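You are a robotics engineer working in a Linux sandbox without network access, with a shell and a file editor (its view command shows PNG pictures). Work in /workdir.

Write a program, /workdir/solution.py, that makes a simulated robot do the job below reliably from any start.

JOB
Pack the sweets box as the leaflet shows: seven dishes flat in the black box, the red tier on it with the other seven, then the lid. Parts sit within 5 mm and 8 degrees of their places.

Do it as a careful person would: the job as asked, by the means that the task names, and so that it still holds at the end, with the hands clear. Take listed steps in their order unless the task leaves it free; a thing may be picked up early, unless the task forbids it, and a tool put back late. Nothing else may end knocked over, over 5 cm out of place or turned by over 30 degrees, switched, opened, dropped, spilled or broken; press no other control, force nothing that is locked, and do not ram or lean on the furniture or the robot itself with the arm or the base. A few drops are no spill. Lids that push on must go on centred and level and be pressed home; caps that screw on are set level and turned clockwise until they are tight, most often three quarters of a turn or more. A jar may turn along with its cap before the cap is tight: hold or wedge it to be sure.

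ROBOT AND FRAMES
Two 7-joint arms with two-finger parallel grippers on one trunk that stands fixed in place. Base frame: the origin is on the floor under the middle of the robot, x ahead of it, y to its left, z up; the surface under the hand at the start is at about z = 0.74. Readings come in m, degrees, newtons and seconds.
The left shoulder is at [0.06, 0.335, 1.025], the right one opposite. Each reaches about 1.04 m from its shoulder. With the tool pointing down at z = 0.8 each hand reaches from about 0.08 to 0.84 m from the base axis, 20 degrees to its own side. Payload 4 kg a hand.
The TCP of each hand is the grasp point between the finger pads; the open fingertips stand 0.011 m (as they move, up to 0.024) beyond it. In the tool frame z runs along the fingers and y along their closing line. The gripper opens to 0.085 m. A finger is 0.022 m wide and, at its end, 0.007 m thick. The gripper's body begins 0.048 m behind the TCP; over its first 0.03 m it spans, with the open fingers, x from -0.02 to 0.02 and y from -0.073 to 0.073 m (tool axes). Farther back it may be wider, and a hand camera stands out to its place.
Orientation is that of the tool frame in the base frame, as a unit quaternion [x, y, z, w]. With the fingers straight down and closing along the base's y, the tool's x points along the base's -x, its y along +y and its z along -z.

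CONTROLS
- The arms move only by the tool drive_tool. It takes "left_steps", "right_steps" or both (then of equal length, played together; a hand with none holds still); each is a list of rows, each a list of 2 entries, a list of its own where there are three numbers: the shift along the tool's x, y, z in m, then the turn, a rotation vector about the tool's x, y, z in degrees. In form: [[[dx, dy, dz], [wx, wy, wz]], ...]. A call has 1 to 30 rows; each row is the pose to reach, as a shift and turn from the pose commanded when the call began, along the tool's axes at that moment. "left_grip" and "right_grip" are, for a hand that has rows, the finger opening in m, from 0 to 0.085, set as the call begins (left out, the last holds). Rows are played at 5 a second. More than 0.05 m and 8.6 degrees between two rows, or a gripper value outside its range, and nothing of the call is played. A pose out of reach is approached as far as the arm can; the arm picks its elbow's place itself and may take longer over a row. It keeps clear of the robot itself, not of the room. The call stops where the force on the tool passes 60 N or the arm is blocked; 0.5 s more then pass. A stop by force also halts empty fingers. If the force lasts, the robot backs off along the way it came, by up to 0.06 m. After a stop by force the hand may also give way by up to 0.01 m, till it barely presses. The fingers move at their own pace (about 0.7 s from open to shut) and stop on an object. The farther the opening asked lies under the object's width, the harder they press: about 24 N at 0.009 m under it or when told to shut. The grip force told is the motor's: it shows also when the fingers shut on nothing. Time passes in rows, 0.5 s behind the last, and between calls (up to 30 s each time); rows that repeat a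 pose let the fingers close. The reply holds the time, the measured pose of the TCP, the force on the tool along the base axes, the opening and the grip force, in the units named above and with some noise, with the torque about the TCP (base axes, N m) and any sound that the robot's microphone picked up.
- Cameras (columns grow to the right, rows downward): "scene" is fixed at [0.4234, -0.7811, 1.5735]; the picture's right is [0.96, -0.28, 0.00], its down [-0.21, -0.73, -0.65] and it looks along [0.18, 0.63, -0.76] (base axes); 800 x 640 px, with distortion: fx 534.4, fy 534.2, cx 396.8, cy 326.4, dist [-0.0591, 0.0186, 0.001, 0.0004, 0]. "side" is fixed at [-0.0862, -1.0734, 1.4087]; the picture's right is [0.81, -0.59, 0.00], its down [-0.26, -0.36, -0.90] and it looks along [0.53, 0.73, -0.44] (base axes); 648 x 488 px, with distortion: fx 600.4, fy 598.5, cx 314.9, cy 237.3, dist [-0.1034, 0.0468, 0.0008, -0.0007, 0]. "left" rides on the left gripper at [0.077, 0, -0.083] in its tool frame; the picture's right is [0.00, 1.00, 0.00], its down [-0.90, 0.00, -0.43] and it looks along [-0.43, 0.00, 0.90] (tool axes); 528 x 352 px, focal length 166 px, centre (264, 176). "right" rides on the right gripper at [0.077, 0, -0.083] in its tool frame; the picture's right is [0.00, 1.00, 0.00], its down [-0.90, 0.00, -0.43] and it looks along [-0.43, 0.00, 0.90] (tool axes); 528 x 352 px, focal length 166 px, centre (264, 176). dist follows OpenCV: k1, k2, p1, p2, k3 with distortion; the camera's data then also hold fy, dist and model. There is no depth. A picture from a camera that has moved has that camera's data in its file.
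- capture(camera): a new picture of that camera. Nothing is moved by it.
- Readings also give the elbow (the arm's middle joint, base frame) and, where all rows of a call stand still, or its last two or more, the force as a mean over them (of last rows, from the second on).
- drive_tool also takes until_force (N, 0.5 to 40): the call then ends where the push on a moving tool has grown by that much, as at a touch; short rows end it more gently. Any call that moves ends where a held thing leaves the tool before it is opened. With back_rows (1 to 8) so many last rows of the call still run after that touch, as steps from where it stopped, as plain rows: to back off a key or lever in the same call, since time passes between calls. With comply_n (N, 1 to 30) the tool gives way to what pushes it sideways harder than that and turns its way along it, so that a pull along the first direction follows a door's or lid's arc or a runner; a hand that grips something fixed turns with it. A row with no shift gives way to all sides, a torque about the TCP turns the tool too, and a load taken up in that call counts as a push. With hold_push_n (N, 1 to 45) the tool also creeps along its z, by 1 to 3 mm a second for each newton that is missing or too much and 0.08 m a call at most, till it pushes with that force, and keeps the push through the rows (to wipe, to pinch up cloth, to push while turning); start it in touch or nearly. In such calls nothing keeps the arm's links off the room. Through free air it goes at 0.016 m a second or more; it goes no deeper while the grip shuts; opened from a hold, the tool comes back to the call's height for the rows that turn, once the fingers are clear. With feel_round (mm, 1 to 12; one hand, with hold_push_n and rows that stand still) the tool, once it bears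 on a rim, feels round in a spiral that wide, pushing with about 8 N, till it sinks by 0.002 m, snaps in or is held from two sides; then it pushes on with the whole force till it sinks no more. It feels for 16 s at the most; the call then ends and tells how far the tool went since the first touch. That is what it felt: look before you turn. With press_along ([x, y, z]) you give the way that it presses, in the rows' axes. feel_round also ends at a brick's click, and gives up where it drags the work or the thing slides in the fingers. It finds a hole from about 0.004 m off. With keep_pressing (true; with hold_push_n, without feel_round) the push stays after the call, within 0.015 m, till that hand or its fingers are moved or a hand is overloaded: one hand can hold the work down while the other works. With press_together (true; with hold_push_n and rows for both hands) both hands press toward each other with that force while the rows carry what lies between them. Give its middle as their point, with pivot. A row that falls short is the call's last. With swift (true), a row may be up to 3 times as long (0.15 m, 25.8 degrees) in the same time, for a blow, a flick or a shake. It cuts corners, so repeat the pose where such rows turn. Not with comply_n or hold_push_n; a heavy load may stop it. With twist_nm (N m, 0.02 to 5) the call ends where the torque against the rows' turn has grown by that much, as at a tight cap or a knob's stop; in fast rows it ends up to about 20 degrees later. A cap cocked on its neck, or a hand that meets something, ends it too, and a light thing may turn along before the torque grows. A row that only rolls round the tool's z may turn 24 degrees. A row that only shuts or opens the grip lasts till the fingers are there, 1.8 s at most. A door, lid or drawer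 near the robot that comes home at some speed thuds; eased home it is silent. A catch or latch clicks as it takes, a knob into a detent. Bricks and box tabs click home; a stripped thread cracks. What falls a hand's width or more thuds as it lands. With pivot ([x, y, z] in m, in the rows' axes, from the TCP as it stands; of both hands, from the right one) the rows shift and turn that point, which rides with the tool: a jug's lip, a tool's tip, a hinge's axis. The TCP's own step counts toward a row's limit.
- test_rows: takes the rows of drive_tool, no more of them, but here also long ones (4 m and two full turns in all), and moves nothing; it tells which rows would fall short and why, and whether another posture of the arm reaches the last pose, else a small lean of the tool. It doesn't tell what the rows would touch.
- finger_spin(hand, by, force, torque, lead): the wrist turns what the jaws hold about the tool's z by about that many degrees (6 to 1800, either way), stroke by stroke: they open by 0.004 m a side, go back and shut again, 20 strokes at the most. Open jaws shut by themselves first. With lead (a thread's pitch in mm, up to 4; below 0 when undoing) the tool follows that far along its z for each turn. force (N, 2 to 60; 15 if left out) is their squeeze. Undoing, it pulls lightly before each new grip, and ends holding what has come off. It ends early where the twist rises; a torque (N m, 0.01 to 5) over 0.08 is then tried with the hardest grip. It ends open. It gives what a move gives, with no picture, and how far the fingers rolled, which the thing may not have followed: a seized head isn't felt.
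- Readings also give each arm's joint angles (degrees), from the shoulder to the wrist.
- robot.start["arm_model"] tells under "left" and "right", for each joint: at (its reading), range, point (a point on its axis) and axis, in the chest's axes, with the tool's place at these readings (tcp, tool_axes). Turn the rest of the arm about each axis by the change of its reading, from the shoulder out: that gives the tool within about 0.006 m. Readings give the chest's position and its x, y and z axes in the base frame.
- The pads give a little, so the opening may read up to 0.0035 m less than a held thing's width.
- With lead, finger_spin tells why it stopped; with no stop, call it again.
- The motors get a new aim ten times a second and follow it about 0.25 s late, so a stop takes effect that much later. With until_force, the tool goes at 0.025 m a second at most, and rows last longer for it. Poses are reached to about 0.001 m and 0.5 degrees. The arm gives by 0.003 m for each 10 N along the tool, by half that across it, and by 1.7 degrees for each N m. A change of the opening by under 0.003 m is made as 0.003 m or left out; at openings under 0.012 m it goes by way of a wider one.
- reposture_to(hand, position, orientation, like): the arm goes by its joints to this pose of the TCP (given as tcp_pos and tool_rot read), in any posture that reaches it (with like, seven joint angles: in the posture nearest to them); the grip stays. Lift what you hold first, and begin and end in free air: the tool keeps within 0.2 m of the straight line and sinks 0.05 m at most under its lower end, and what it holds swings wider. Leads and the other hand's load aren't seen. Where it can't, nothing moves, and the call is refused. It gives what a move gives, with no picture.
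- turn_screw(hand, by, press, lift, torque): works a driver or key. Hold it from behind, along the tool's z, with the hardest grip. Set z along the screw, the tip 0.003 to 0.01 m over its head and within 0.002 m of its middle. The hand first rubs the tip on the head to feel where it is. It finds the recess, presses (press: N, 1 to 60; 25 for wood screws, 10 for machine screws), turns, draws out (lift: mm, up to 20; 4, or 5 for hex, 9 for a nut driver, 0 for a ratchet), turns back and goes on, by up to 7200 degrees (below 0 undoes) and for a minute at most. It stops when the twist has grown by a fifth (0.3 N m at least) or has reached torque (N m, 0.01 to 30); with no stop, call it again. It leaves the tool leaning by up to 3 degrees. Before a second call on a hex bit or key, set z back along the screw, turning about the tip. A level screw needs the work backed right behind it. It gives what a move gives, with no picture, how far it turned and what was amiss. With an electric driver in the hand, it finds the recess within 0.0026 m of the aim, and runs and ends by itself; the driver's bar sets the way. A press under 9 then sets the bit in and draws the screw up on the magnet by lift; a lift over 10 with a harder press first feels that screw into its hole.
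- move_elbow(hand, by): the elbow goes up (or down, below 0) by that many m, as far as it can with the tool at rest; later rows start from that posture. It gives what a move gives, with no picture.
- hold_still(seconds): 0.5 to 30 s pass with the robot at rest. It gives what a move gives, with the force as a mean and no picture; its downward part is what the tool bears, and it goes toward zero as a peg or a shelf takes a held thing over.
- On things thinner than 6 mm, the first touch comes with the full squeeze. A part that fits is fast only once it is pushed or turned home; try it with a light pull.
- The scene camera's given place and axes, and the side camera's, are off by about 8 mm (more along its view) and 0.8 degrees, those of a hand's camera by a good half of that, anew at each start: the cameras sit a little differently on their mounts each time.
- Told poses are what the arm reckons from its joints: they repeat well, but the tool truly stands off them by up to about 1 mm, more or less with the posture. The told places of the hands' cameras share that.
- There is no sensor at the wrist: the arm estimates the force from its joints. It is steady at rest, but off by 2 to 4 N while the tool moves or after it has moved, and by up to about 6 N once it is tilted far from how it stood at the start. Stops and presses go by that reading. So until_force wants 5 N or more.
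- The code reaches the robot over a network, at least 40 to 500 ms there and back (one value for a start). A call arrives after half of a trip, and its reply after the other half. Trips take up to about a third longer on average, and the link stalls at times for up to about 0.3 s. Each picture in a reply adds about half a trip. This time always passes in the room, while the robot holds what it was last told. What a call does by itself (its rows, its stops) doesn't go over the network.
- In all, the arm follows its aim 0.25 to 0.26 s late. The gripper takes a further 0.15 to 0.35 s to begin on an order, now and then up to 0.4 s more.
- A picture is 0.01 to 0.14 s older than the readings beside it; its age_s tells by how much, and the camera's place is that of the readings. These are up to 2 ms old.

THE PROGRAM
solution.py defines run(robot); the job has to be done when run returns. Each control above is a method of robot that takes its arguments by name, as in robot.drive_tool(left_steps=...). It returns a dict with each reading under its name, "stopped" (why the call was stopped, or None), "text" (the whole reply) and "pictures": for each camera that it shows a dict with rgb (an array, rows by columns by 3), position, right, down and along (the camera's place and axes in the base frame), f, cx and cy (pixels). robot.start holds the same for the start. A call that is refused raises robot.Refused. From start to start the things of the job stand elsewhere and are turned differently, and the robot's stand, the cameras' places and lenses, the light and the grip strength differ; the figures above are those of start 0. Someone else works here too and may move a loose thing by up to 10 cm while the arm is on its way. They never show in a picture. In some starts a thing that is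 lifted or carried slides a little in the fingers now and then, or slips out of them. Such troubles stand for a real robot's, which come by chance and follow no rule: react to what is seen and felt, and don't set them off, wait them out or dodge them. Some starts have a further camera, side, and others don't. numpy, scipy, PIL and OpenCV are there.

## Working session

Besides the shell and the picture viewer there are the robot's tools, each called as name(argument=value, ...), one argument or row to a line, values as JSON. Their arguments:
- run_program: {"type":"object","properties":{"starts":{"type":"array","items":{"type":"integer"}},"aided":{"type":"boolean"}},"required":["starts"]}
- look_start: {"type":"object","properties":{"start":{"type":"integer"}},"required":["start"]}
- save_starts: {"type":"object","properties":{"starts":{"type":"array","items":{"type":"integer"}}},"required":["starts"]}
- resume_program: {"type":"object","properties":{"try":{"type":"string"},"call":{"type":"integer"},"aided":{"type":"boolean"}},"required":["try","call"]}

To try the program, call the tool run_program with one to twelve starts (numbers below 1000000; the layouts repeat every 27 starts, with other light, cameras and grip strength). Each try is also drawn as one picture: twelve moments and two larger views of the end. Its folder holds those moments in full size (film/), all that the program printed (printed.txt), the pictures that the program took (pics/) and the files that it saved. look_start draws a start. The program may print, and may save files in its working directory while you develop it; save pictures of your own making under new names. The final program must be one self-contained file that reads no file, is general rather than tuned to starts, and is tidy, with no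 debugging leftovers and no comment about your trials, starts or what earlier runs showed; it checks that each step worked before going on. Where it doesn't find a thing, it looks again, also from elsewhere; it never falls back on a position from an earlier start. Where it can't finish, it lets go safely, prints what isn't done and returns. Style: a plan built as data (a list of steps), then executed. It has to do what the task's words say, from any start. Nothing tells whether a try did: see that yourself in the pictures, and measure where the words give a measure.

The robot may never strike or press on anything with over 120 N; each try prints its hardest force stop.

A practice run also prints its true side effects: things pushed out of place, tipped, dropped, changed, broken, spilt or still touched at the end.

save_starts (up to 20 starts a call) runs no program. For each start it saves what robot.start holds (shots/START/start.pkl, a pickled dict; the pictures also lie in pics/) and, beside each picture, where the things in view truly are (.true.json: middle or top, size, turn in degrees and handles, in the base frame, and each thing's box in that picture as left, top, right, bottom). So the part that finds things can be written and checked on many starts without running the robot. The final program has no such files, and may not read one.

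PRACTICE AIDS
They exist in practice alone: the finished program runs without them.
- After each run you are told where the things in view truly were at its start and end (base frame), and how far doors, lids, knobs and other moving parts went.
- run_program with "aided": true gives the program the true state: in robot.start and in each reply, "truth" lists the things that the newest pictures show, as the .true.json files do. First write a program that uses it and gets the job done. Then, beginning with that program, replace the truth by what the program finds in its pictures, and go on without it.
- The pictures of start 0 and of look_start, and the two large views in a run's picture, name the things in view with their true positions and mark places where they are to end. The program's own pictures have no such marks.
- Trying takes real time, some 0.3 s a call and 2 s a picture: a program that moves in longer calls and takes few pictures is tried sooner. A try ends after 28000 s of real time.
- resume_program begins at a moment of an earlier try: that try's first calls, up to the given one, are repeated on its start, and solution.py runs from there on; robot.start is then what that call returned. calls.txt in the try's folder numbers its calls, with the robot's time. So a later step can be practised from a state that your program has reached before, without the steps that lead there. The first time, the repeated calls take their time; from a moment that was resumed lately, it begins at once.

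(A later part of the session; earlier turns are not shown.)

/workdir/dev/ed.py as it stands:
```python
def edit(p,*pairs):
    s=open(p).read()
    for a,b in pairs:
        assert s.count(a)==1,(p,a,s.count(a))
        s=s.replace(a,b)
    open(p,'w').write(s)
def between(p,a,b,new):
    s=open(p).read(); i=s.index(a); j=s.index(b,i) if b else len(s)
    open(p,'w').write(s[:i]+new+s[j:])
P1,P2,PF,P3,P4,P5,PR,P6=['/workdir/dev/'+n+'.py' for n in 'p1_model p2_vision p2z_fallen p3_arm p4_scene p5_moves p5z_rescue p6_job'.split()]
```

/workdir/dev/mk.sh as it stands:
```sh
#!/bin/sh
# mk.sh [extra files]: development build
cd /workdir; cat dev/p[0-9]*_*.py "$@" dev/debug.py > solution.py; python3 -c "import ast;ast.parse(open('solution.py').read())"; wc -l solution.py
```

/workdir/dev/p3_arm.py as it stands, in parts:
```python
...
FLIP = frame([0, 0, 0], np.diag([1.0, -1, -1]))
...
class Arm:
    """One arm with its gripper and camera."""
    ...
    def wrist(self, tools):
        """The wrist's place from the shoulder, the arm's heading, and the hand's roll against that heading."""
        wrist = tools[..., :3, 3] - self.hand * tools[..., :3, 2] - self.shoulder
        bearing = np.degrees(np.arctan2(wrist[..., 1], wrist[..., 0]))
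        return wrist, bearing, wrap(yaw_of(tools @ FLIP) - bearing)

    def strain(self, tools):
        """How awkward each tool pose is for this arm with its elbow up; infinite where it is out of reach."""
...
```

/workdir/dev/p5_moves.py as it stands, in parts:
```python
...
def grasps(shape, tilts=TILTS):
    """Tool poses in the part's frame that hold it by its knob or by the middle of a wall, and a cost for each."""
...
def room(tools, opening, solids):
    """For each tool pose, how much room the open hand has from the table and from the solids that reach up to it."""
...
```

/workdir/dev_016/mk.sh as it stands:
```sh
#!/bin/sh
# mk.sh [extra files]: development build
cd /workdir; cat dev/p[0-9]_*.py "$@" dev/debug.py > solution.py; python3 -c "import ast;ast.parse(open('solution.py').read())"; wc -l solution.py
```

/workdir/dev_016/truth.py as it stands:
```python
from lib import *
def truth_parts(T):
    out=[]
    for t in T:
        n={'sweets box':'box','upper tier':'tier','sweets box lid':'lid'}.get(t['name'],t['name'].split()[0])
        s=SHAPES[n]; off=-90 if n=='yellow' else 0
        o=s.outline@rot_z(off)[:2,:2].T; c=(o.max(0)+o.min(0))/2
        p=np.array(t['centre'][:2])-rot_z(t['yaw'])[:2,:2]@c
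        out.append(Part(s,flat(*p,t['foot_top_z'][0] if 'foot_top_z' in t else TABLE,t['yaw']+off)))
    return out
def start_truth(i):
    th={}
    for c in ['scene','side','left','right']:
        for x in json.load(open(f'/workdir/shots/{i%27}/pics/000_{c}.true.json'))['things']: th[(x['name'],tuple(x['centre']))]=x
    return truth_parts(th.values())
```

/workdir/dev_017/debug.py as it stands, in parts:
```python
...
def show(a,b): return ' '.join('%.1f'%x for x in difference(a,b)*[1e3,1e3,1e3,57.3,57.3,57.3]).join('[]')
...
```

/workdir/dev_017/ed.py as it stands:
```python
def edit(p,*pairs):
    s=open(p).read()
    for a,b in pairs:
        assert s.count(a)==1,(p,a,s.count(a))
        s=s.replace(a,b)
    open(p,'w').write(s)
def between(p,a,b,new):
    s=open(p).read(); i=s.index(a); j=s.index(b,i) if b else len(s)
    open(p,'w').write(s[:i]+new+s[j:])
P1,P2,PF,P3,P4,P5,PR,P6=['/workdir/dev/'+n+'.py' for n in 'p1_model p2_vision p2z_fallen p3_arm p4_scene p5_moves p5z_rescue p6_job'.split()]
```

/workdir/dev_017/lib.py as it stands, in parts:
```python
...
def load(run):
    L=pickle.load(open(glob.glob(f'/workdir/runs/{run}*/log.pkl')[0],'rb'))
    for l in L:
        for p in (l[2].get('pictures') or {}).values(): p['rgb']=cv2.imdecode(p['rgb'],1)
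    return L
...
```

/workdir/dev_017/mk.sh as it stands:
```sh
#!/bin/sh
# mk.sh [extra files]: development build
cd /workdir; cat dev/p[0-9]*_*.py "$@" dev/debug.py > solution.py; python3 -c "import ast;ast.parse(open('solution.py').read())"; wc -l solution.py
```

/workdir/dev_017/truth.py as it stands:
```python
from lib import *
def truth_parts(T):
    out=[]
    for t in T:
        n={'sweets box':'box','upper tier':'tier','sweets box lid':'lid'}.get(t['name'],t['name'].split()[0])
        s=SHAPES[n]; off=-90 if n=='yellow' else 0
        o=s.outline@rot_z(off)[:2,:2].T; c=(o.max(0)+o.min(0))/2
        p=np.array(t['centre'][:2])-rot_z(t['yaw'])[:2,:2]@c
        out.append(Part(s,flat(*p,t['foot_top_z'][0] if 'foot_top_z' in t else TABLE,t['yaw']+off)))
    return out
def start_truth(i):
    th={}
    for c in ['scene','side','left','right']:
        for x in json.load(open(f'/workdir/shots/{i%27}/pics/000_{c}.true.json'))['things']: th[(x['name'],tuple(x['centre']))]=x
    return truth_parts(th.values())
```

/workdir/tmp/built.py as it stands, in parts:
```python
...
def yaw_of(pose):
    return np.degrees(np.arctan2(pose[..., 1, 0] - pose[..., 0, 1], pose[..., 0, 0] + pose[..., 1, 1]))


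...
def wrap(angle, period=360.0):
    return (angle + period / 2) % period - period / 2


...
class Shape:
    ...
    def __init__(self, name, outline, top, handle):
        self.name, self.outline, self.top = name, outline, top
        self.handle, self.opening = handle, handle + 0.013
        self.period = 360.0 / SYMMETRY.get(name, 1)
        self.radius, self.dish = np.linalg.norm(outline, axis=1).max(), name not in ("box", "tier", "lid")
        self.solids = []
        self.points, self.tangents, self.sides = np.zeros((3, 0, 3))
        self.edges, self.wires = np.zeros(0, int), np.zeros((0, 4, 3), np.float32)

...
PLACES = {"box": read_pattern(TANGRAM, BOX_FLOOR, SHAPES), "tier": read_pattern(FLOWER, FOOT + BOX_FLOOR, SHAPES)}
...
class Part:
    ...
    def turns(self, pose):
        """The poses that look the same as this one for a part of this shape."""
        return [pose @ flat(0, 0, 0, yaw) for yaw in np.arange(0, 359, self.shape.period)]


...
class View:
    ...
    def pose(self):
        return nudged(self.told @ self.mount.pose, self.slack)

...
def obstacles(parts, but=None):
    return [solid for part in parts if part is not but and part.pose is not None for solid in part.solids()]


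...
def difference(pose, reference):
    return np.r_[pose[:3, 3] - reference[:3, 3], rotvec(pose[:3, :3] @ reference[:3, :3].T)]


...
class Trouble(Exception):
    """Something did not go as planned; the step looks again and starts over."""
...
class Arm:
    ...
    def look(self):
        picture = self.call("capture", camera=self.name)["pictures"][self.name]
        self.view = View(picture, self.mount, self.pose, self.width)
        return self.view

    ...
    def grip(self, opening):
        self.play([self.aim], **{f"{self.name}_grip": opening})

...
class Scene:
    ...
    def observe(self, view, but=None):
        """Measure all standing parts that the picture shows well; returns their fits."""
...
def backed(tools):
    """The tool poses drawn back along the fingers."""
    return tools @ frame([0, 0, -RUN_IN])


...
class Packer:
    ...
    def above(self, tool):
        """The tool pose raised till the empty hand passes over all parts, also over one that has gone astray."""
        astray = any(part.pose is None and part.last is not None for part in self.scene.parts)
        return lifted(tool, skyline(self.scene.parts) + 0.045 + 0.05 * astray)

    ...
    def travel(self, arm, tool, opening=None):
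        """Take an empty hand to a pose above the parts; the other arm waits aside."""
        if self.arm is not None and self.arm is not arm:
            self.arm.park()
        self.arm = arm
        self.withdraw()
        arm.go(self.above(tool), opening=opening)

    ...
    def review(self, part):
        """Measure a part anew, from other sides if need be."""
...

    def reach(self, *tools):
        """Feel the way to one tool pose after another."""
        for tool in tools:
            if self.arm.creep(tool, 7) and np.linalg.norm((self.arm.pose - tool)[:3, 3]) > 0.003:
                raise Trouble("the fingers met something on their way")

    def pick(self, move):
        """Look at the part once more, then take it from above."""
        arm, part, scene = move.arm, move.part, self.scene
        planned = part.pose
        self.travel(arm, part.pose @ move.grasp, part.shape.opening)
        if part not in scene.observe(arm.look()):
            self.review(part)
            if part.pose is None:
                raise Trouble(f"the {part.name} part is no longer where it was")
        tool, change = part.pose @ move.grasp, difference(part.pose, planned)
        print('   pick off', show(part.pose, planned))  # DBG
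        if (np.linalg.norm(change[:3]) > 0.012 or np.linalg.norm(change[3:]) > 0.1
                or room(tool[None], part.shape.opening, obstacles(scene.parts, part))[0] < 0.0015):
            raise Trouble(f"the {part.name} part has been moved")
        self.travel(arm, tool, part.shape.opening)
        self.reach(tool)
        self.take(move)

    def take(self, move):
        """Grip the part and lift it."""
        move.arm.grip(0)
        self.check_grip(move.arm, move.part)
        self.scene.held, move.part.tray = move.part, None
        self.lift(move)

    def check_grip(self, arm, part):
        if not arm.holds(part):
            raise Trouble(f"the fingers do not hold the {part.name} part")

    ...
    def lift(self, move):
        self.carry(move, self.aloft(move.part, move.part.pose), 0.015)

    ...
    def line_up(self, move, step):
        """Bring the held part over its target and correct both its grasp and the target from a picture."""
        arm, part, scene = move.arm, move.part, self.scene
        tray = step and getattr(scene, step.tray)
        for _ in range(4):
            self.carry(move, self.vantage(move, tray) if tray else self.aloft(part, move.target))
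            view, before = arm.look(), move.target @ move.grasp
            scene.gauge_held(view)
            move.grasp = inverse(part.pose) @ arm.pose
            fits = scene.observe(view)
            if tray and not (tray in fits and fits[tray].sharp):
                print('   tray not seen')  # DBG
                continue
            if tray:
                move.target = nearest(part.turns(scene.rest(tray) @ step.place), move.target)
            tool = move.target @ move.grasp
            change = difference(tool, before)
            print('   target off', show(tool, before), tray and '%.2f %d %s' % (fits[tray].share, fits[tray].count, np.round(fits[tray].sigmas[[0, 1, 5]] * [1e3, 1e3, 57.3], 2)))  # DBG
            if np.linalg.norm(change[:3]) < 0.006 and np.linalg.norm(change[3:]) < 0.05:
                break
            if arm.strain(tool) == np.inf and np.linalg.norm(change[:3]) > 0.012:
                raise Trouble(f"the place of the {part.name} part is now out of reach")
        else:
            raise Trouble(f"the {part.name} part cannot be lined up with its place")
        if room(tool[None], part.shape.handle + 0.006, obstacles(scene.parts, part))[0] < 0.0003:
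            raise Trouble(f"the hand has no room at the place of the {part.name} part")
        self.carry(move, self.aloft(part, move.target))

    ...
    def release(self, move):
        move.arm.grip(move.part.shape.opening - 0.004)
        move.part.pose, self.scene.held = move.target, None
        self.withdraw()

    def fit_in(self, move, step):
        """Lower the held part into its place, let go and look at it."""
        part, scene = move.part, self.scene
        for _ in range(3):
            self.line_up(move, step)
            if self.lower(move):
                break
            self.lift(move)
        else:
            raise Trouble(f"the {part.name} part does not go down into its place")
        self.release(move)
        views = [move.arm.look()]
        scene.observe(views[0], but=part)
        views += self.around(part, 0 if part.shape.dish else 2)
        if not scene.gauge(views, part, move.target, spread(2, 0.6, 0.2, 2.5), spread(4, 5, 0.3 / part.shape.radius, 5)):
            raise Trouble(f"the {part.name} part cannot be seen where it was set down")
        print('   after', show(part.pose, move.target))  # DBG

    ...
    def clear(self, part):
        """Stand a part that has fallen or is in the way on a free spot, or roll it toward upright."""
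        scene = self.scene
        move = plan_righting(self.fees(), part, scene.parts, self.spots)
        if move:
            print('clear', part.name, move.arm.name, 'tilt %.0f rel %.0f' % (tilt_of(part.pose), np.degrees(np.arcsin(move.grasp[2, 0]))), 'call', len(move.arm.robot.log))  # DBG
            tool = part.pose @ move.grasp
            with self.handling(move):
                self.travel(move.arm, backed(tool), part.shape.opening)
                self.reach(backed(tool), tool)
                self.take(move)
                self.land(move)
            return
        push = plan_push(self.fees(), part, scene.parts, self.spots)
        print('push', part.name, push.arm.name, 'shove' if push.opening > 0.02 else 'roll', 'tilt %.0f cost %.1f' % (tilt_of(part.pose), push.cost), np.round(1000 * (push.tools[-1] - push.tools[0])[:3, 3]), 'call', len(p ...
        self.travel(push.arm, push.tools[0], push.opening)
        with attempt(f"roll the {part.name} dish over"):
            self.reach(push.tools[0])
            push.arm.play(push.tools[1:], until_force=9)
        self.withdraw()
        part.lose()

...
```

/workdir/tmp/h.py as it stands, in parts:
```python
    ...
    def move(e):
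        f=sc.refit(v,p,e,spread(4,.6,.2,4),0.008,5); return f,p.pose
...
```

```bash
cd /workdir && export OMP_NUM_THREADS=1 && diff dev_016/p5_moves.py dev_017/p5_moves.py; diff dev_016/p3_arm.py dev_017/p3_arm.py; cat > tmp/g2.py <<'EOF'
import sys; sys.path.insert(0,'dev')
from truth import *
class R: pass
for i in map(int,sys.argv[1:]):
    r=R(); r.start=pickle.load(open(f'shots/{i}/start.pkl','rb')); arms=[Arm(r,h) for h in('left','right')]
    parts=start_truth(i); by=lambda n:[p for p in parts if p.name==n]
    box=by('box')[0]; box.pose=min(box.turns(box.pose),key=lambda p:abs(wrap(yaw_of(p)+90)))
    print(i,box.pose[:2,3],yaw_of(box.pose))
    for k in (2,4):
        n,pl=PLACES['box'][k]; p=by(n)[0]; T=box.pose@pl; H,c=grasps(p.shape); tools=T@H
        g=room(tools,p.shape.opening,obstacles(parts,p)); print(' ',n,T[:2,3])
        for j in np.flatnonzero(g>0.0005):
            print('    yaw %.0f tilt %.0f room %.1f'%(yaw_of(tools[j]@FLIP),np.degrees(np.arcsin(H[j][2,0])),g[j]*1000),*['| %s strain %.1f len %.3f bear %.0f roll %.0f'%(a.name,a.strain(tools[j]),np.linalg.norm(a.wrist(tools[j])[0]),*a.wrist(tools[j])[1:]) for a in arms])
EOF
python3 tmp/g2.py 10 | head -70
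```

```text
5c5
< TILTS = [-10, 0, 8, 15, 21, 27, 33]
---
> TILTS = (-10, 0, 8, 15, 21, 27, 33)
10c10
< def grasps(shape):
---
> def grasps(shape, tilts=TILTS):
13c13
<     for tilt in TILTS:
---
>     for tilt in tilts:
21c21
<             height = shape.top + (0.004 if shape.name == "lid" else 0.002) + FINGER_HALF * abs(np.sin(lean))
---
>             height = shape.top + (0.004 if shape.name == "lid" or tilt > 35 else 0.002) + FINGER_HALF * abs(np.sin(lean))
37,38c37,38
<     """For each tool pose, how much room the open hand has from the solids that reach up to it."""
<     points, least = hand_points(opening), np.full(len(tools), 0.012)
---
>     """For each tool pose, how much room the open hand has from the table and from the solids that reach up to it."""
>     points = hand_points(opening)
39a40
>     least = np.minimum(heights.min(1).astype(float) - TABLE, 0.012)
51a53,57
> def tightness(gaps):
>     """The cost of having only so much room."""
>     return np.where(gaps > LEAST_ROOM, (np.maximum(0.009 - gaps, 0) / 0.0035) ** 2, np.inf)
> 
> 
54,55c60
<     gaps = room(pose @ grasps(part.shape)[0], part.shape.opening, obstacles(others, part))
<     return np.where(gaps > LEAST_ROOM, (np.maximum(0.009 - gaps, 0) / 0.0035) ** 2, np.inf)
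---
>     return tightness(room(pose @ grasps(part.shape)[0], part.shape.opening, obstacles(others, part)))
72,73c77,80
<     worst = np.zeros(len(holds))
<     for share in (0.25, 0.5, 0.75):
---
>     spin = np.radians(wrap(yaw_of(target) - yaw_of(source) - np.degrees(spin))) + spin
>     worst, shares = np.zeros(len(holds)), (0.25, 0.5, 0.75)
>     unturned = flat(0, 0, 0, yaw_of(source) - yaw_of(target)) @ target
>     for share, pose in zip(shares, glide(source, unturned, 0, shares)):
75c82
<         between[:, :3, :3] = Rotation.from_rotvec(np.outer(share * spin, UP)).as_matrix() @ first[:, :3, :3]
---
>         between[:, :3, :3] = Rotation.from_rotvec(np.outer(share * spin, UP)).as_matrix() @ (pose @ holds)[:, :3, :3]
105,106c112,113
<     """Poses on these spots of the table that keep the part well clear of the others."""
<     rim = part.shape.points[part.shape.edges == OUTER]
---
>     """Upright poses on these spots of the table that keep the part well clear of the others."""
>     taken = [footprint(other.corners()) for other in others if other is not part and other.pose is not None]
108,109c115
<         near = [other for other in others if other is not part and other.pose is not None
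<                 and np.linalg.norm(other.pose[:2, 3] - spot) < other.shape.radius + part.shape.radius + 0.012]
---
>         near = [polygon for polygon in taken if cv2.pointPolygonTest(polygon, tuple(spot), True) > -part.shape.radius - 0.012]
112,114c118
<             pairs = [(other.shape.outline, apply(inverse(other.pose) @ pose, rim)) for other in near]
<             pairs += [(part.shape.outline, apply(inverse(pose) @ other.pose, other.shape.points)) for other in near]
<             if all(Solid(outline, -1, 1).depth(points).max() < -0.012 for outline, points in pairs):
---
>             if all(gap(part.shape.outline @ pose[:2, :2].T + spot, polygon) > 0.012 for polygon in near):
117a122,139
> def plan_landing(arm, part, grasp, parts, spots):
>     """The handiest move to a free spot nearby with this grasp.
> 
>     Where the hand cannot lean far enough for the part to be level, the part lands on an edge, to tip onto its foot.
>     """
>     lean = max(np.arcsin(grasp[2, 0]) - np.radians(WIDEST_LEAN - 2), 0)
>     on_edge = frame([0, 0, 0], turn(-lean * grasp[:3, 1]))
>     on_edge[2, 3] -= apply(on_edge, at_height(part.shape.outline, 0))[:, 2].min()
>     spots, z = sorted(spots, key=lambda spot: np.linalg.norm(spot - part.pose[:2, 3])), skyline(parts, part) + HEADROOM
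>     poses = [turned @ on_edge for pose in itertools.islice(free_poses(part, parts, spots), 60) for turned in part.turns(pose)]
>     moves = [Move(effort(arm, grasp[None], part.pose, pose, z)[0] + 8 * np.linalg.norm((pose - part.pose)[:2, 3]),
>                   arm, part, grasp, pose, False) for pose in poses[:150]]
>     for move in sorted(moves, key=lambda move: move.cost):
>         if move.cost < np.inf and room((move.target @ grasp)[None], part.shape.opening, obstacles(parts, part))[0] > 0.008:
>             return move
>     return None
> 
> 
150c172
<     hull = cv2.convexHull(np.float32([part.pose[:2, 3] for part in parts if part.pose is not None]))
---
>     hull = footprint([part.middle for part in parts])
6c6
< LONGEST_REACH, WIDEST_ROLL = 0.722, 142
---
> LONGEST_REACH, WIDEST_ROLL, WIDEST_LEAN = 0.722, 142, 42
40c40,46
<         self.aim = self.pose
---
>         self.aim, self.missed = self.pose, []
> 
>     def call(self, control, **arguments):
>         try:
>             return getattr(self.robot, control)(**arguments)
>         except self.robot.Refused as refusal:
>             raise Trouble(f"{control} was refused: {refusal}") from refusal
50c56
<         picture = self.robot.capture(camera=self.name)["pictures"][self.name]
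---
>         picture = self.call("capture", camera=self.name)["pictures"][self.name]
69c75,77
<                 & (self.side * bearing > -62))
---
>                 & (self.side * bearing > -62) & (tools[..., 2, 2] < -np.cos(np.radians(WIDEST_LEAN))))
>         for missed in self.missed:
>             able &= np.linalg.norm((tools - missed) * [1, 1, 1, 8], axis=(-2, -1)) > 0.25
86c94
<             stopped = self.read(self.robot.drive_tool(**{f"{self.name}_steps": rows}, **options))
---
>             stopped = self.read(self.call("drive_tool", **{f"{self.name}_steps": rows}, **options))
110,111c118,123
<         if stopped or np.linalg.norm((goal - self.pose)[:3, 3]) > 0.008:
<             raise Trouble(f"the {self.name} arm did not arrive: {stopped or 'it fell short'}")
---
>         if stopped:
>             raise Trouble(f"the {self.name} arm was {stopped}")
>         short = difference(goal, self.pose)
>         if np.linalg.norm(short[:3]) > 0.008 or np.linalg.norm(short[3:]) > 0.08:
>             self.missed.append(goal)
>             raise Trouble(f"the {self.name} arm fell short")
134,135c146,147
<             stopped = self.read(self.robot.reposture_to(
<                 hand=self.name, position=goal[:3, 3].tolist(),
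---
>             stopped = self.read(self.call(
>                 "reposture_to", hand=self.name, position=goal[:3, 3].tolist(),
138c150
<         except self.robot.Refused:
---
>         except Trouble:
10 [ 0.51  -0.225] -110.00000000000001
  green [ 0.437 -0.259]
    yaw -110 tilt -10 room 1.1 | left strain inf len 0.744 bear -61 roll -49 | right strain inf len 0.365 bear 4 roll -114
    yaw -73 tilt -10 room 1.1 | left strain inf len 0.762 bear -59 roll -14 | right strain 0.6 len 0.400 bear 3 roll -76
    yaw -20 tilt -10 room 1.1 | left strain inf len 0.753 bear -55 roll 35 | right strain 0.0 len 0.439 bear 7 roll -27
    yaw 17 tilt -10 room 1.1 | left strain inf len 0.724 bear -53 roll 71 | right strain 0.0 len 0.445 bear 12 roll 5
    yaw 25 tilt -10 room 2.4 | left strain 1.7 len 0.717 bear -53 roll 78 | right strain 0.0 len 0.444 bear 13 roll 12
    yaw 32 tilt -10 room 1.1 | left strain 1.4 len 0.710 bear -53 roll 86 | right strain 0.0 len 0.442 bear 14 roll 18
    yaw 70 tilt -10 room 1.1 | left strain 0.9 len 0.675 bear -54 roll 124 | right strain 0.1 len 0.422 bear 18 roll 52
    yaw 122 tilt -10 room 1.1 | left strain inf len 0.652 bear -58 roll -180 | right strain 1.8 len 0.374 bear 20 roll 103
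    yaw 160 tilt -10 room 1.1 | left strain 1.3 len 0.664 bear -61 roll -139 | right strain inf len 0.344 bear 16 roll 144
    yaw -110 tilt 0 room 1.1 | left strain 1.2 len 0.708 bear -58 roll -52 | right strain 1.7 len 0.391 bear 11 roll -121
    yaw -65 tilt 0 room 1.2 | left strain 1.1 len 0.708 bear -58 roll -7 | right strain 1.1 len 0.391 bear 11 roll -76
    yaw -20 tilt 0 room 1.1 | left strain 1.2 len 0.708 bear -58 roll 38 | right strain 1.0 len 0.391 bear 11 roll -31
    yaw 25 tilt 0 room 1.2 | left strain 1.3 len 0.708 bear -58 roll 83 | right strain 1.0 len 0.391 bear 11 roll 14
    yaw 70 tilt 0 room 1.1 | left strain 2.1 len 0.708 bear -58 roll 128 | right strain 1.0 len 0.391 bear 11 roll 59
    yaw 115 tilt 0 room 1.2 | left strain inf len 0.708 bear -58 roll 173 | right strain 1.4 len 0.391 bear 11 roll 104
    yaw 160 tilt 0 room 1.1 | left strain inf len 0.708 bear -58 roll -142 | right strain inf len 0.391 bear 11 roll 149
    yaw -155 tilt 0 room 1.2 | left strain 1.5 len 0.708 bear -58 roll -97 | right strain inf len 0.391 bear 11 roll -166
    yaw -110 tilt 8 room 1.1 | left strain 0.3 len 0.681 bear -55 roll -55 | right strain 1.1 len 0.415 bear 17 roll -127
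    yaw -58 tilt 8 room 1.0 | left strain 0.0 len 0.663 bear -58 roll 0 | right strain 1.5 len 0.377 bear 18 roll -76
    yaw -20 tilt 8 room 1.1 | left strain 0.1 len 0.673 bear -60 roll 40 | right strain inf len 0.354 bear 15 roll -35
    yaw 70 tilt 8 room 1.1 | left strain inf len 0.736 bear -61 roll 131 | right strain 1.8 len 0.369 bear 5 roll 65
    yaw 107 tilt 8 room 1.0 | left strain inf len 0.752 bear -59 roll 166 | right strain 1.0 len 0.398 bear 5 roll 103
    yaw 160 tilt 8 room 1.1 | left strain inf len 0.744 bear -56 roll -144 | right strain inf len 0.429 bear 8 roll 152
    yaw -163 tilt 8 room 1.0 | left strain 2.3 len 0.721 bear -54 roll -108 | right strain inf len 0.435 bear 12 roll -175
    yaw -155 tilt 8 room 2.3 | left strain 1.9 len 0.715 bear -54 roll -101 | right strain inf len 0.434 bear 13 roll -168
    yaw -148 tilt 8 room 1.0 | left strain 1.5 len 0.709 bear -54 roll -93 | right strain inf len 0.432 bear 14 roll -161
    yaw -110 tilt 15 room 1.1 | left strain 0.0 len 0.659 bear -52 roll -58 | right strain 1.0 len 0.438 bear 21 roll -131
    yaw -50 tilt 15 room 0.6 | left strain 0.0 len 0.624 bear -59 roll 9 | right strain 1.9 len 0.357 bear 24 roll -74
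    yaw -28 tilt 15 room 0.6 | left strain 0.0 len 0.636 bear -62 roll 34 | right strain inf len 0.329 bear 21 roll -48
    yaw -20 tilt 15 room 1.1 | left strain inf len 0.643 bear -62 roll 42 | right strain inf len 0.322 bear 20 roll -40
    yaw 70 tilt 15 room 1.1 | left strain inf len 0.761 bear -63 roll 133 | right strain inf len 0.354 bear -1 roll 71
    yaw 77 tilt 15 room 0.6 | left strain inf len 0.769 bear -62 roll 140 | right strain 1.6 len 0.364 bear -1 roll 79
    yaw 100 tilt 15 room 0.6 | left strain inf len 0.786 bear -60 roll 160 | right strain 0.8 len 0.396 bear -1 roll 101
    yaw 160 tilt 15 room 1.1 | left strain inf len 0.775 bear -54 roll -146 | right strain inf len 0.462 bear 6 roll 154
    yaw 168 tilt 15 room 0.6 | left strain inf len 0.769 bear -53 roll -139 | right strain inf len 0.466 bear 7 roll 160
    yaw -170 tilt 15 room 0.6 | left strain inf len 0.743 bear -52 roll -118 | right strain inf len 0.472 bear 11 roll 179
    yaw -163 tilt 15 room 1.5 | left strain inf len 0.733 bear -51 roll -111 | right strain inf len 0.472 bear 13 roll -175
    yaw -155 tilt 15 room 2.8 | left strain inf len 0.723 bear -51 roll -104 | right strain inf len 0.470 bear 14 roll -169
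    yaw -148 tilt 15 room 1.5 | left strain 1.6 len 0.712 bear -51 roll -97 | right strain inf len 0.468 bear 15 roll -163
    yaw -140 tilt 15 room 0.6 | left strain 1.0 len 0.701 bear -51 roll -89 | right strain inf len 0.464 bear 16 roll -156
    yaw -118 tilt 15 room 0.6 | left strain 0.1 len 0.669 bear -51 roll -66 | right strain 1.3 len 0.446 bear 20 roll -138
    yaw -110 tilt 21 room 1.1 | left strain 0.0 len 0.642 bear -49 roll -61 | right strain 1.1 len 0.458 bear 24 roll -134
    yaw -50 tilt 21 room 1.0 | left strain 0.7 len 0.591 bear -59 roll 9 | right strain 1.6 len 0.348 bear 29 roll -79
    yaw -28 tilt 21 room 0.9 | left strain inf len 0.609 bear -63 roll 36 | right strain inf len 0.307 bear 26 roll -53
    yaw -20 tilt 21 room 1.1 | left strain inf len 0.618 bear -64 roll 44 | right strain inf len 0.296 bear 24 roll -44
    yaw 70 tilt 21 room 1.1 | left strain inf len 0.783 bear -65 roll 135 | right strain 1.7 len 0.342 bear -6 roll 76
    yaw 77 tilt 21 room 0.9 | left strain inf len 0.793 bear -64 roll 141 | right strain 1.3 len 0.357 bear -6 roll 84
    yaw 100 tilt 21 room 1.0 | left strain inf len 0.815 bear -61 roll 161 | right strain 0.6 len 0.402 bear -6 roll 106
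    yaw 160 tilt 21 room 1.1 | left strain inf len 0.801 bear -53 roll -147 | right strain inf len 0.490 bear 4 roll 156
    yaw 168 tilt 21 room 0.9 | left strain inf len 0.792 bear -52 roll -141 | right strain inf len 0.495 bear 6 roll 162
    yaw -170 tilt 21 room 1.0 | left strain inf len 0.758 bear -50 roll -120 | right strain inf len 0.503 bear 11 roll 179
    yaw -163 tilt 21 room 2.0 | left strain inf len 0.744 bear -49 roll -114 | right strain inf len 0.502 bear 13 roll -175
    yaw -155 tilt 21 room 3.4 | left strain inf len 0.730 bear -49 roll -106 | right strain inf len 0.500 bear 15 roll -170
    yaw -148 tilt 21 room 2.0 | left strain 1.9 len 0.715 bear -48 roll -99 | right strain inf len 0.497 bear 16 roll -164
    yaw -140 tilt 21 room 1.0 | left strain 1.0 len 0.700 bear -48 roll -92 | right strain inf len 0.492 bear 18 roll -158
    yaw -118 tilt 21 room 0.9 | left strain 0.1 len 0.655 bear -49 roll -69 | right strain 1.4 len 0.469 bear 23 roll -140
    yaw -110 tilt 27 room 1.1 | left strain 0.1 len 0.626 bear -47 roll -63 | right strain 1.2 len 0.479 bear 27 roll -137
    yaw -50 tilt 27 room 0.6 | left strain inf len 0.559 bear -60 roll 10 | right strain 1.0 len 0.341 bear 34 roll -84
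    yaw -43 tilt 27 room 0.8 | left strain inf len 0.564 bear -62 roll 19 | right strain 1.4 len 0.322 bear 34 roll -76
    yaw -35 tilt 27 room 0.7 | left strain inf len 0.572 bear -64 roll 29 | right strain inf len 0.304 bear 32 roll -67
    yaw -28 tilt 27 room 1.0 | left strain inf len 0.582 bear -65 roll 38 | right strain inf len 0.287 bear 31 roll -58
    yaw -20 tilt 27 room 1.1 | left strain inf len 0.595 bear -67 roll 47 | right strain inf len 0.272 bear 28 roll -48
    yaw 70 tilt 27 room 1.1 | left strain inf len 0.804 bear -66 roll 136 | right strain 1.2 len 0.334 bear -11 roll 81
    yaw 77 tilt 27 room 1.0 | left strain inf len 0.817 bear -65 roll 143 | right strain 0.8 len 0.353 bear -11 roll 89
    yaw 85 tilt 27 room 0.7 | left strain inf len 0.827 bear -64 roll 149 | right strain 0.6 len 0.372 bear -11 roll 96
    yaw 92 tilt 27 room 0.8 | left strain inf len 0.836 bear -63 roll 155 | right strain 0.5 len 0.391 bear -11 roll 103
    yaw 100 tilt 27 room 0.6 | left strain inf len 0.844 bear -62 roll 162 | right strain 0.5 len 0.409 bear -10 roll 110
    yaw 160 tilt 27 room 1.1 | left strain inf len 0.827 bear -51 roll -149 | right strain inf len 0.516 bear 3 roll 157
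```

```bash
cd /workdir && cat > tmp/e.py <<'EOF'
import sys; sys.path.insert(0,'dev')
from ed import *
edit(P1,("handle, handle + 0.013","handle, handle + 0.008"))
edit(P5,("np.maximum(0.009 - gaps, 0)","np.maximum(0.011 - gaps, 0)"),("obstacles(parts, part))[0] > 0.008:","obstacles(parts, part))[0] > 0.01:"))
between(P6,"    def pick(self","    def check_grip",'''    def pick(self, move):
        """Look at the part once more, then take it from above."""
        part, planned = move.part, move.part.pose
        self.travel(move.arm, part.pose @ move.grasp, part.shape.opening)
        if part not in self.scene.observe(move.arm.look()):
            self.review(part)
            if part.pose is None:
                raise Trouble("it is no longer where it was")
        change = difference(part.pose, planned)
        print('   pick off', show(part.pose, planned))  # DBG
        if np.linalg.norm(change[:3]) > 0.012 or np.linalg.norm(change[3:]) > 0.1:
            raise Trouble("it has been moved")
        self.take(move, [part.pose @ move.grasp])

    def take(self, move, tools):
        """Go through the tool poses with the fingers as wide as there is room for, grip the part and lift it."""
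        part = move.part
        spare = room(np.array(tools), part.shape.opening, obstacles(self.scene.parts, part)).min()
        if spare < 0.0015:
            raise Trouble("the fingers have no room")
        self.travel(move.arm, tools[0], part.shape.opening + max(spare - 0.003, 0))
        self.reach(tools)
        move.arm.grip(0)
        self.check_grip(move.arm, part)
        self.scene.held, part.tray = part, None
        self.lift(move)

''')
edit(P6,("def reach(self, *tools):","def reach(self, tools):"),("self.reach(push.tools[0])","self.reach(push.tools[:1])"),
('''                self.travel(move.arm, backed(tool), part.shape.opening)
                self.reach(backed(tool), tool)
                self.take(move)
''','''                self.take(move, [backed(tool), tool])
'''),("move.part.shape.opening - 0.004","move.part.shape.opening"),
('f"the fingers do not hold the {part.name} part"','"the fingers do not hold it"'),
('f"the place of the {part.name} part is now out of reach"','"its place is now out of reach"'),
('f"the {part.name} part cannot be lined up with its place"','"it cannot be lined up with its place"'),
('f"the hand has no room at the place of the {part.name} part"','"the hand has no room at its place"'),
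('f"the {part.name} part does not go down into its place"','"it does not go down into its place"'),
('f"the {part.name} part cannot be seen where it was set down"','"it cannot be seen where it was set down"'))
EOF
python3 tmp/e.py; sh dev/mk.sh && export OMP_NUM_THREADS=1 && python3 -c "
import sys; sys.path.insert(0,'dev'); import lib" && (python3 tmp/pl.py 0 > tmp/o1 & sleep 2; python3 tmp/pl.py 1 > tmp/o2; wait; cat tmp/o1 tmp/o2 | sort -n | cut -c1-130)
```

```text
2037 solution.py
0: red R0/1.2 red L0/1.4 gre L15/4.8 blu L0/0.4 *yel L8/10.3 yel R0/6.6 whi L8/1.0 yel L0/0.3 tie L15/1.4 pur R0/1.5 tea R0/0.4 pu
1: red L8/1.2 red L0/0.5 gre L15/4.7 blu L0/0.4 *yel L21/11.2 yel R0/6.3 whi L0/0.9 yel L8/0.7 tie L15/1.9 pur R8/1.0 tea R0/0.5 p
2: red L0/1.4 red L0/0.9 gre L0/4.9 blu L0/0.4 yel L0/5.8 whi L0/0.1 yel L8/1.6 tie L0/1.4 pur L8/1.5 tea R8/2.1 pur R15/1.1 tea R
3: red L0/1.0 red L-10/1.5 gre L0/4.7 blu L0/0.9 yel L0/5.7 whi L0/0.1 yel L0/0.0 tie L0/0.1 pur R21/5.2 tea L21/2.8 pur R15/3.6 t
4: red L0/1.0 red L0/0.5 gre L15/4.8 blu L0/0.4 yel L0/5.7 whi L27/3.0 yel L0/0.9 tie L27/3.7 pur R8/1.2 tea R0/0.1 pur R0/0.7 tea
5: red R0/0.9 red L0/1.5 gre L15/4.7 blu L0/0.3 yel R0/6.5 whi L21/2.3 yel L15/1.3 tie L15/1.4 pur L15/0.7 tea R0/1.1 pur R0/0.9 t
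6: red L0/1.3 red L0/0.6 gre L0/4.7 blu L-10/4.9 yel L0/6.1 whi L0/0.0 yel L0/0.8 tie L8/0.8 pur L0/1.1 tea R0/0.8 pur R8/1.2 tea 
7: red L8/1.8 red L0/0.5 gre L15/4.5 blu L0/0.4 *yel L21/11.4 yel R0/6.4 whi L15/1.7 yel L0/0.9 tie L27/2.9 pur L15/1.0 tea R0/1.1
8: red L8/1.3 red L0/0.6 gre L15/4.7 blu L0/0.5 *yel L0/9.6 yel R0/6.3 whi L8/0.9 yel L15/2.1 tie L15/1.3 pur R8/1.5 tea R0/0.8 pu
9: red R0/1.0 red L0/2.2 gre L8/6.2 blu L0/0.5 yel R0/7.9 whi R15/1.1 yel L8/0.9 tie L21/1.3 pur R0/1.8 tea R0/0.4 pur R27/2.6 tea
10: red R0/0.6 red L8/1.7 gre R-10/6.2 blu R0/0.8 *yel L27/13.8 yel R0/6.5 whi L15/1.4 yel L15/1.2 tie R0/1.6 pur R8/0.4 tea R0/0.
11: red L8/1.3 red L0/0.6 gre L8/4.7 blu L0/0.5 *yel L15/10.5 yel R0/6.4 whi L0/0.8 yel L0/0.7 tie L15/1.3 pur R8/2.0 tea R0/0.1 p
12: red R0/0.9 red L-10/4.7 gre R0/6.0 blu R0/0.5 yel R0/6.3 whi L21/2.6 yel R8/2.5 tie R8/0.7 pur R0/0.5 tea R8/0.8 pur R8/1.8 te
13: red L0/1.2 red L-10/1.6 gre L0/4.8 blu L0/0.6 yel L0/5.8 whi L0/0.0 yel L0/0.0 tie L0/0.1 pur L0/0.4 tea R8/1.1 pur R33/4.3 te
14: red L8/1.5 red L0/0.7 gre L0/4.8 blu L0/0.3 yel L0/7.2 whi L0/0.0 yel L0/0.9 tie L8/1.3 pur L8/0.3 tea R0/1.4 pur R15/1.7 *tea
15: red L8/1.2 red L0/0.5 gre L8/4.6 blu L0/0.4 *yel L0/10.4 yel R0/6.7 whi L8/0.9 yel L8/1.1 tie L21/1.7 pur R0/0.9 tea R0/0.9 pu
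16: red L0/1.0 red L0/0.5 gre L8/5.2 blu L0/0.4 yel L0/6.5 whi L0/0.1 yel L15/1.9 tie L27/4.4 pur L0/0.6 tea R8/1.1 pur R0/1.2 tea
17: red R0/0.9 red L0/1.0 gre L8/4.7 blu L0/0.3 *yel L8/10.3 yel R0/6.5 whi L8/0.9 yel L0/0.1 tie L15/1.3 pur R0/1.1 tea R0/0.2 pu
18: red R0/1.0 red L0/3.9 gre L21/6.3 blu L0/0.6 yel R0/6.5 whi R15/1.3 yel L27/4.2 tie R15/2.8 pur R0/0.3 tea R0/0.9 pur R0/1.1 t
19: red L8/1.5 red L0/0.5 gre L0/4.9 blu L0/0.3 *yel L0/9.5 yel R0/6.2 whi L8/0.9 yel L8/0.6 tie L8/1.2 pur L15/1.9 tea R0/1.4 pur
20: red L8/1.2 red L0/0.3 gre L15/4.4 blu L0/0.4 *yel L27/11.8 yel R0/6.5 whi L8/0.9 yel L8/0.6 tie L27/3.1 pur R8/1.6 tea R0/0.4 
21: red L8/1.0 red L0/0.4 gre L15/4.5 blu L0/0.4 yel L0/7.2 whi L0/0.0 yel L21/2.8 tie L27/4.0 pur L8/0.6 tea R0/1.2 pur R0/0.5 te
22: red L0/0.7 red L0/0.7 gre L0/4.8 blu L0/0.5 yel L0/7.3 whi L0/0.0 yel L15/1.8 tie L8/0.9 pur L8/1.0 tea R0/1.4 pur R15/1.1 tea
23: red L8/1.3 red L0/0.8 gre L0/4.7 blu L0/0.3 yel L0/6.5 whi L15/0.9 yel L8/1.2 tie L8/1.3 pur L8/0.7 tea R0/1.1 pur R0/1.6 tea 
24: red L0/0.9 red L0/0.8 gre L0/4.7 blu L0/0.5 yel L0/6.1 whi L27/2.5 yel L0/0.2 tie L0/0.7 pur L0/1.2 tea R8/1.9 pur R0/0.7 tea 
25: red L0/1.0 red L0/0.6 gre L15/4.7 blu L0/0.5 yel L0/6.2 whi L0/0.1 yel L8/1.1 tie L15/1.7 pur L8/0.5 tea R0/2.1 *pur R33/7.8 p
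26: red L15/1.8 red L0/0.5 gre L8/4.9 blu L0/0.4 *yel L0/9.6 yel R0/6.3 whi L8/1.0 yel L15/4.5 tie L21/2.0 pur L15/1.4 tea R0/1.5 
```

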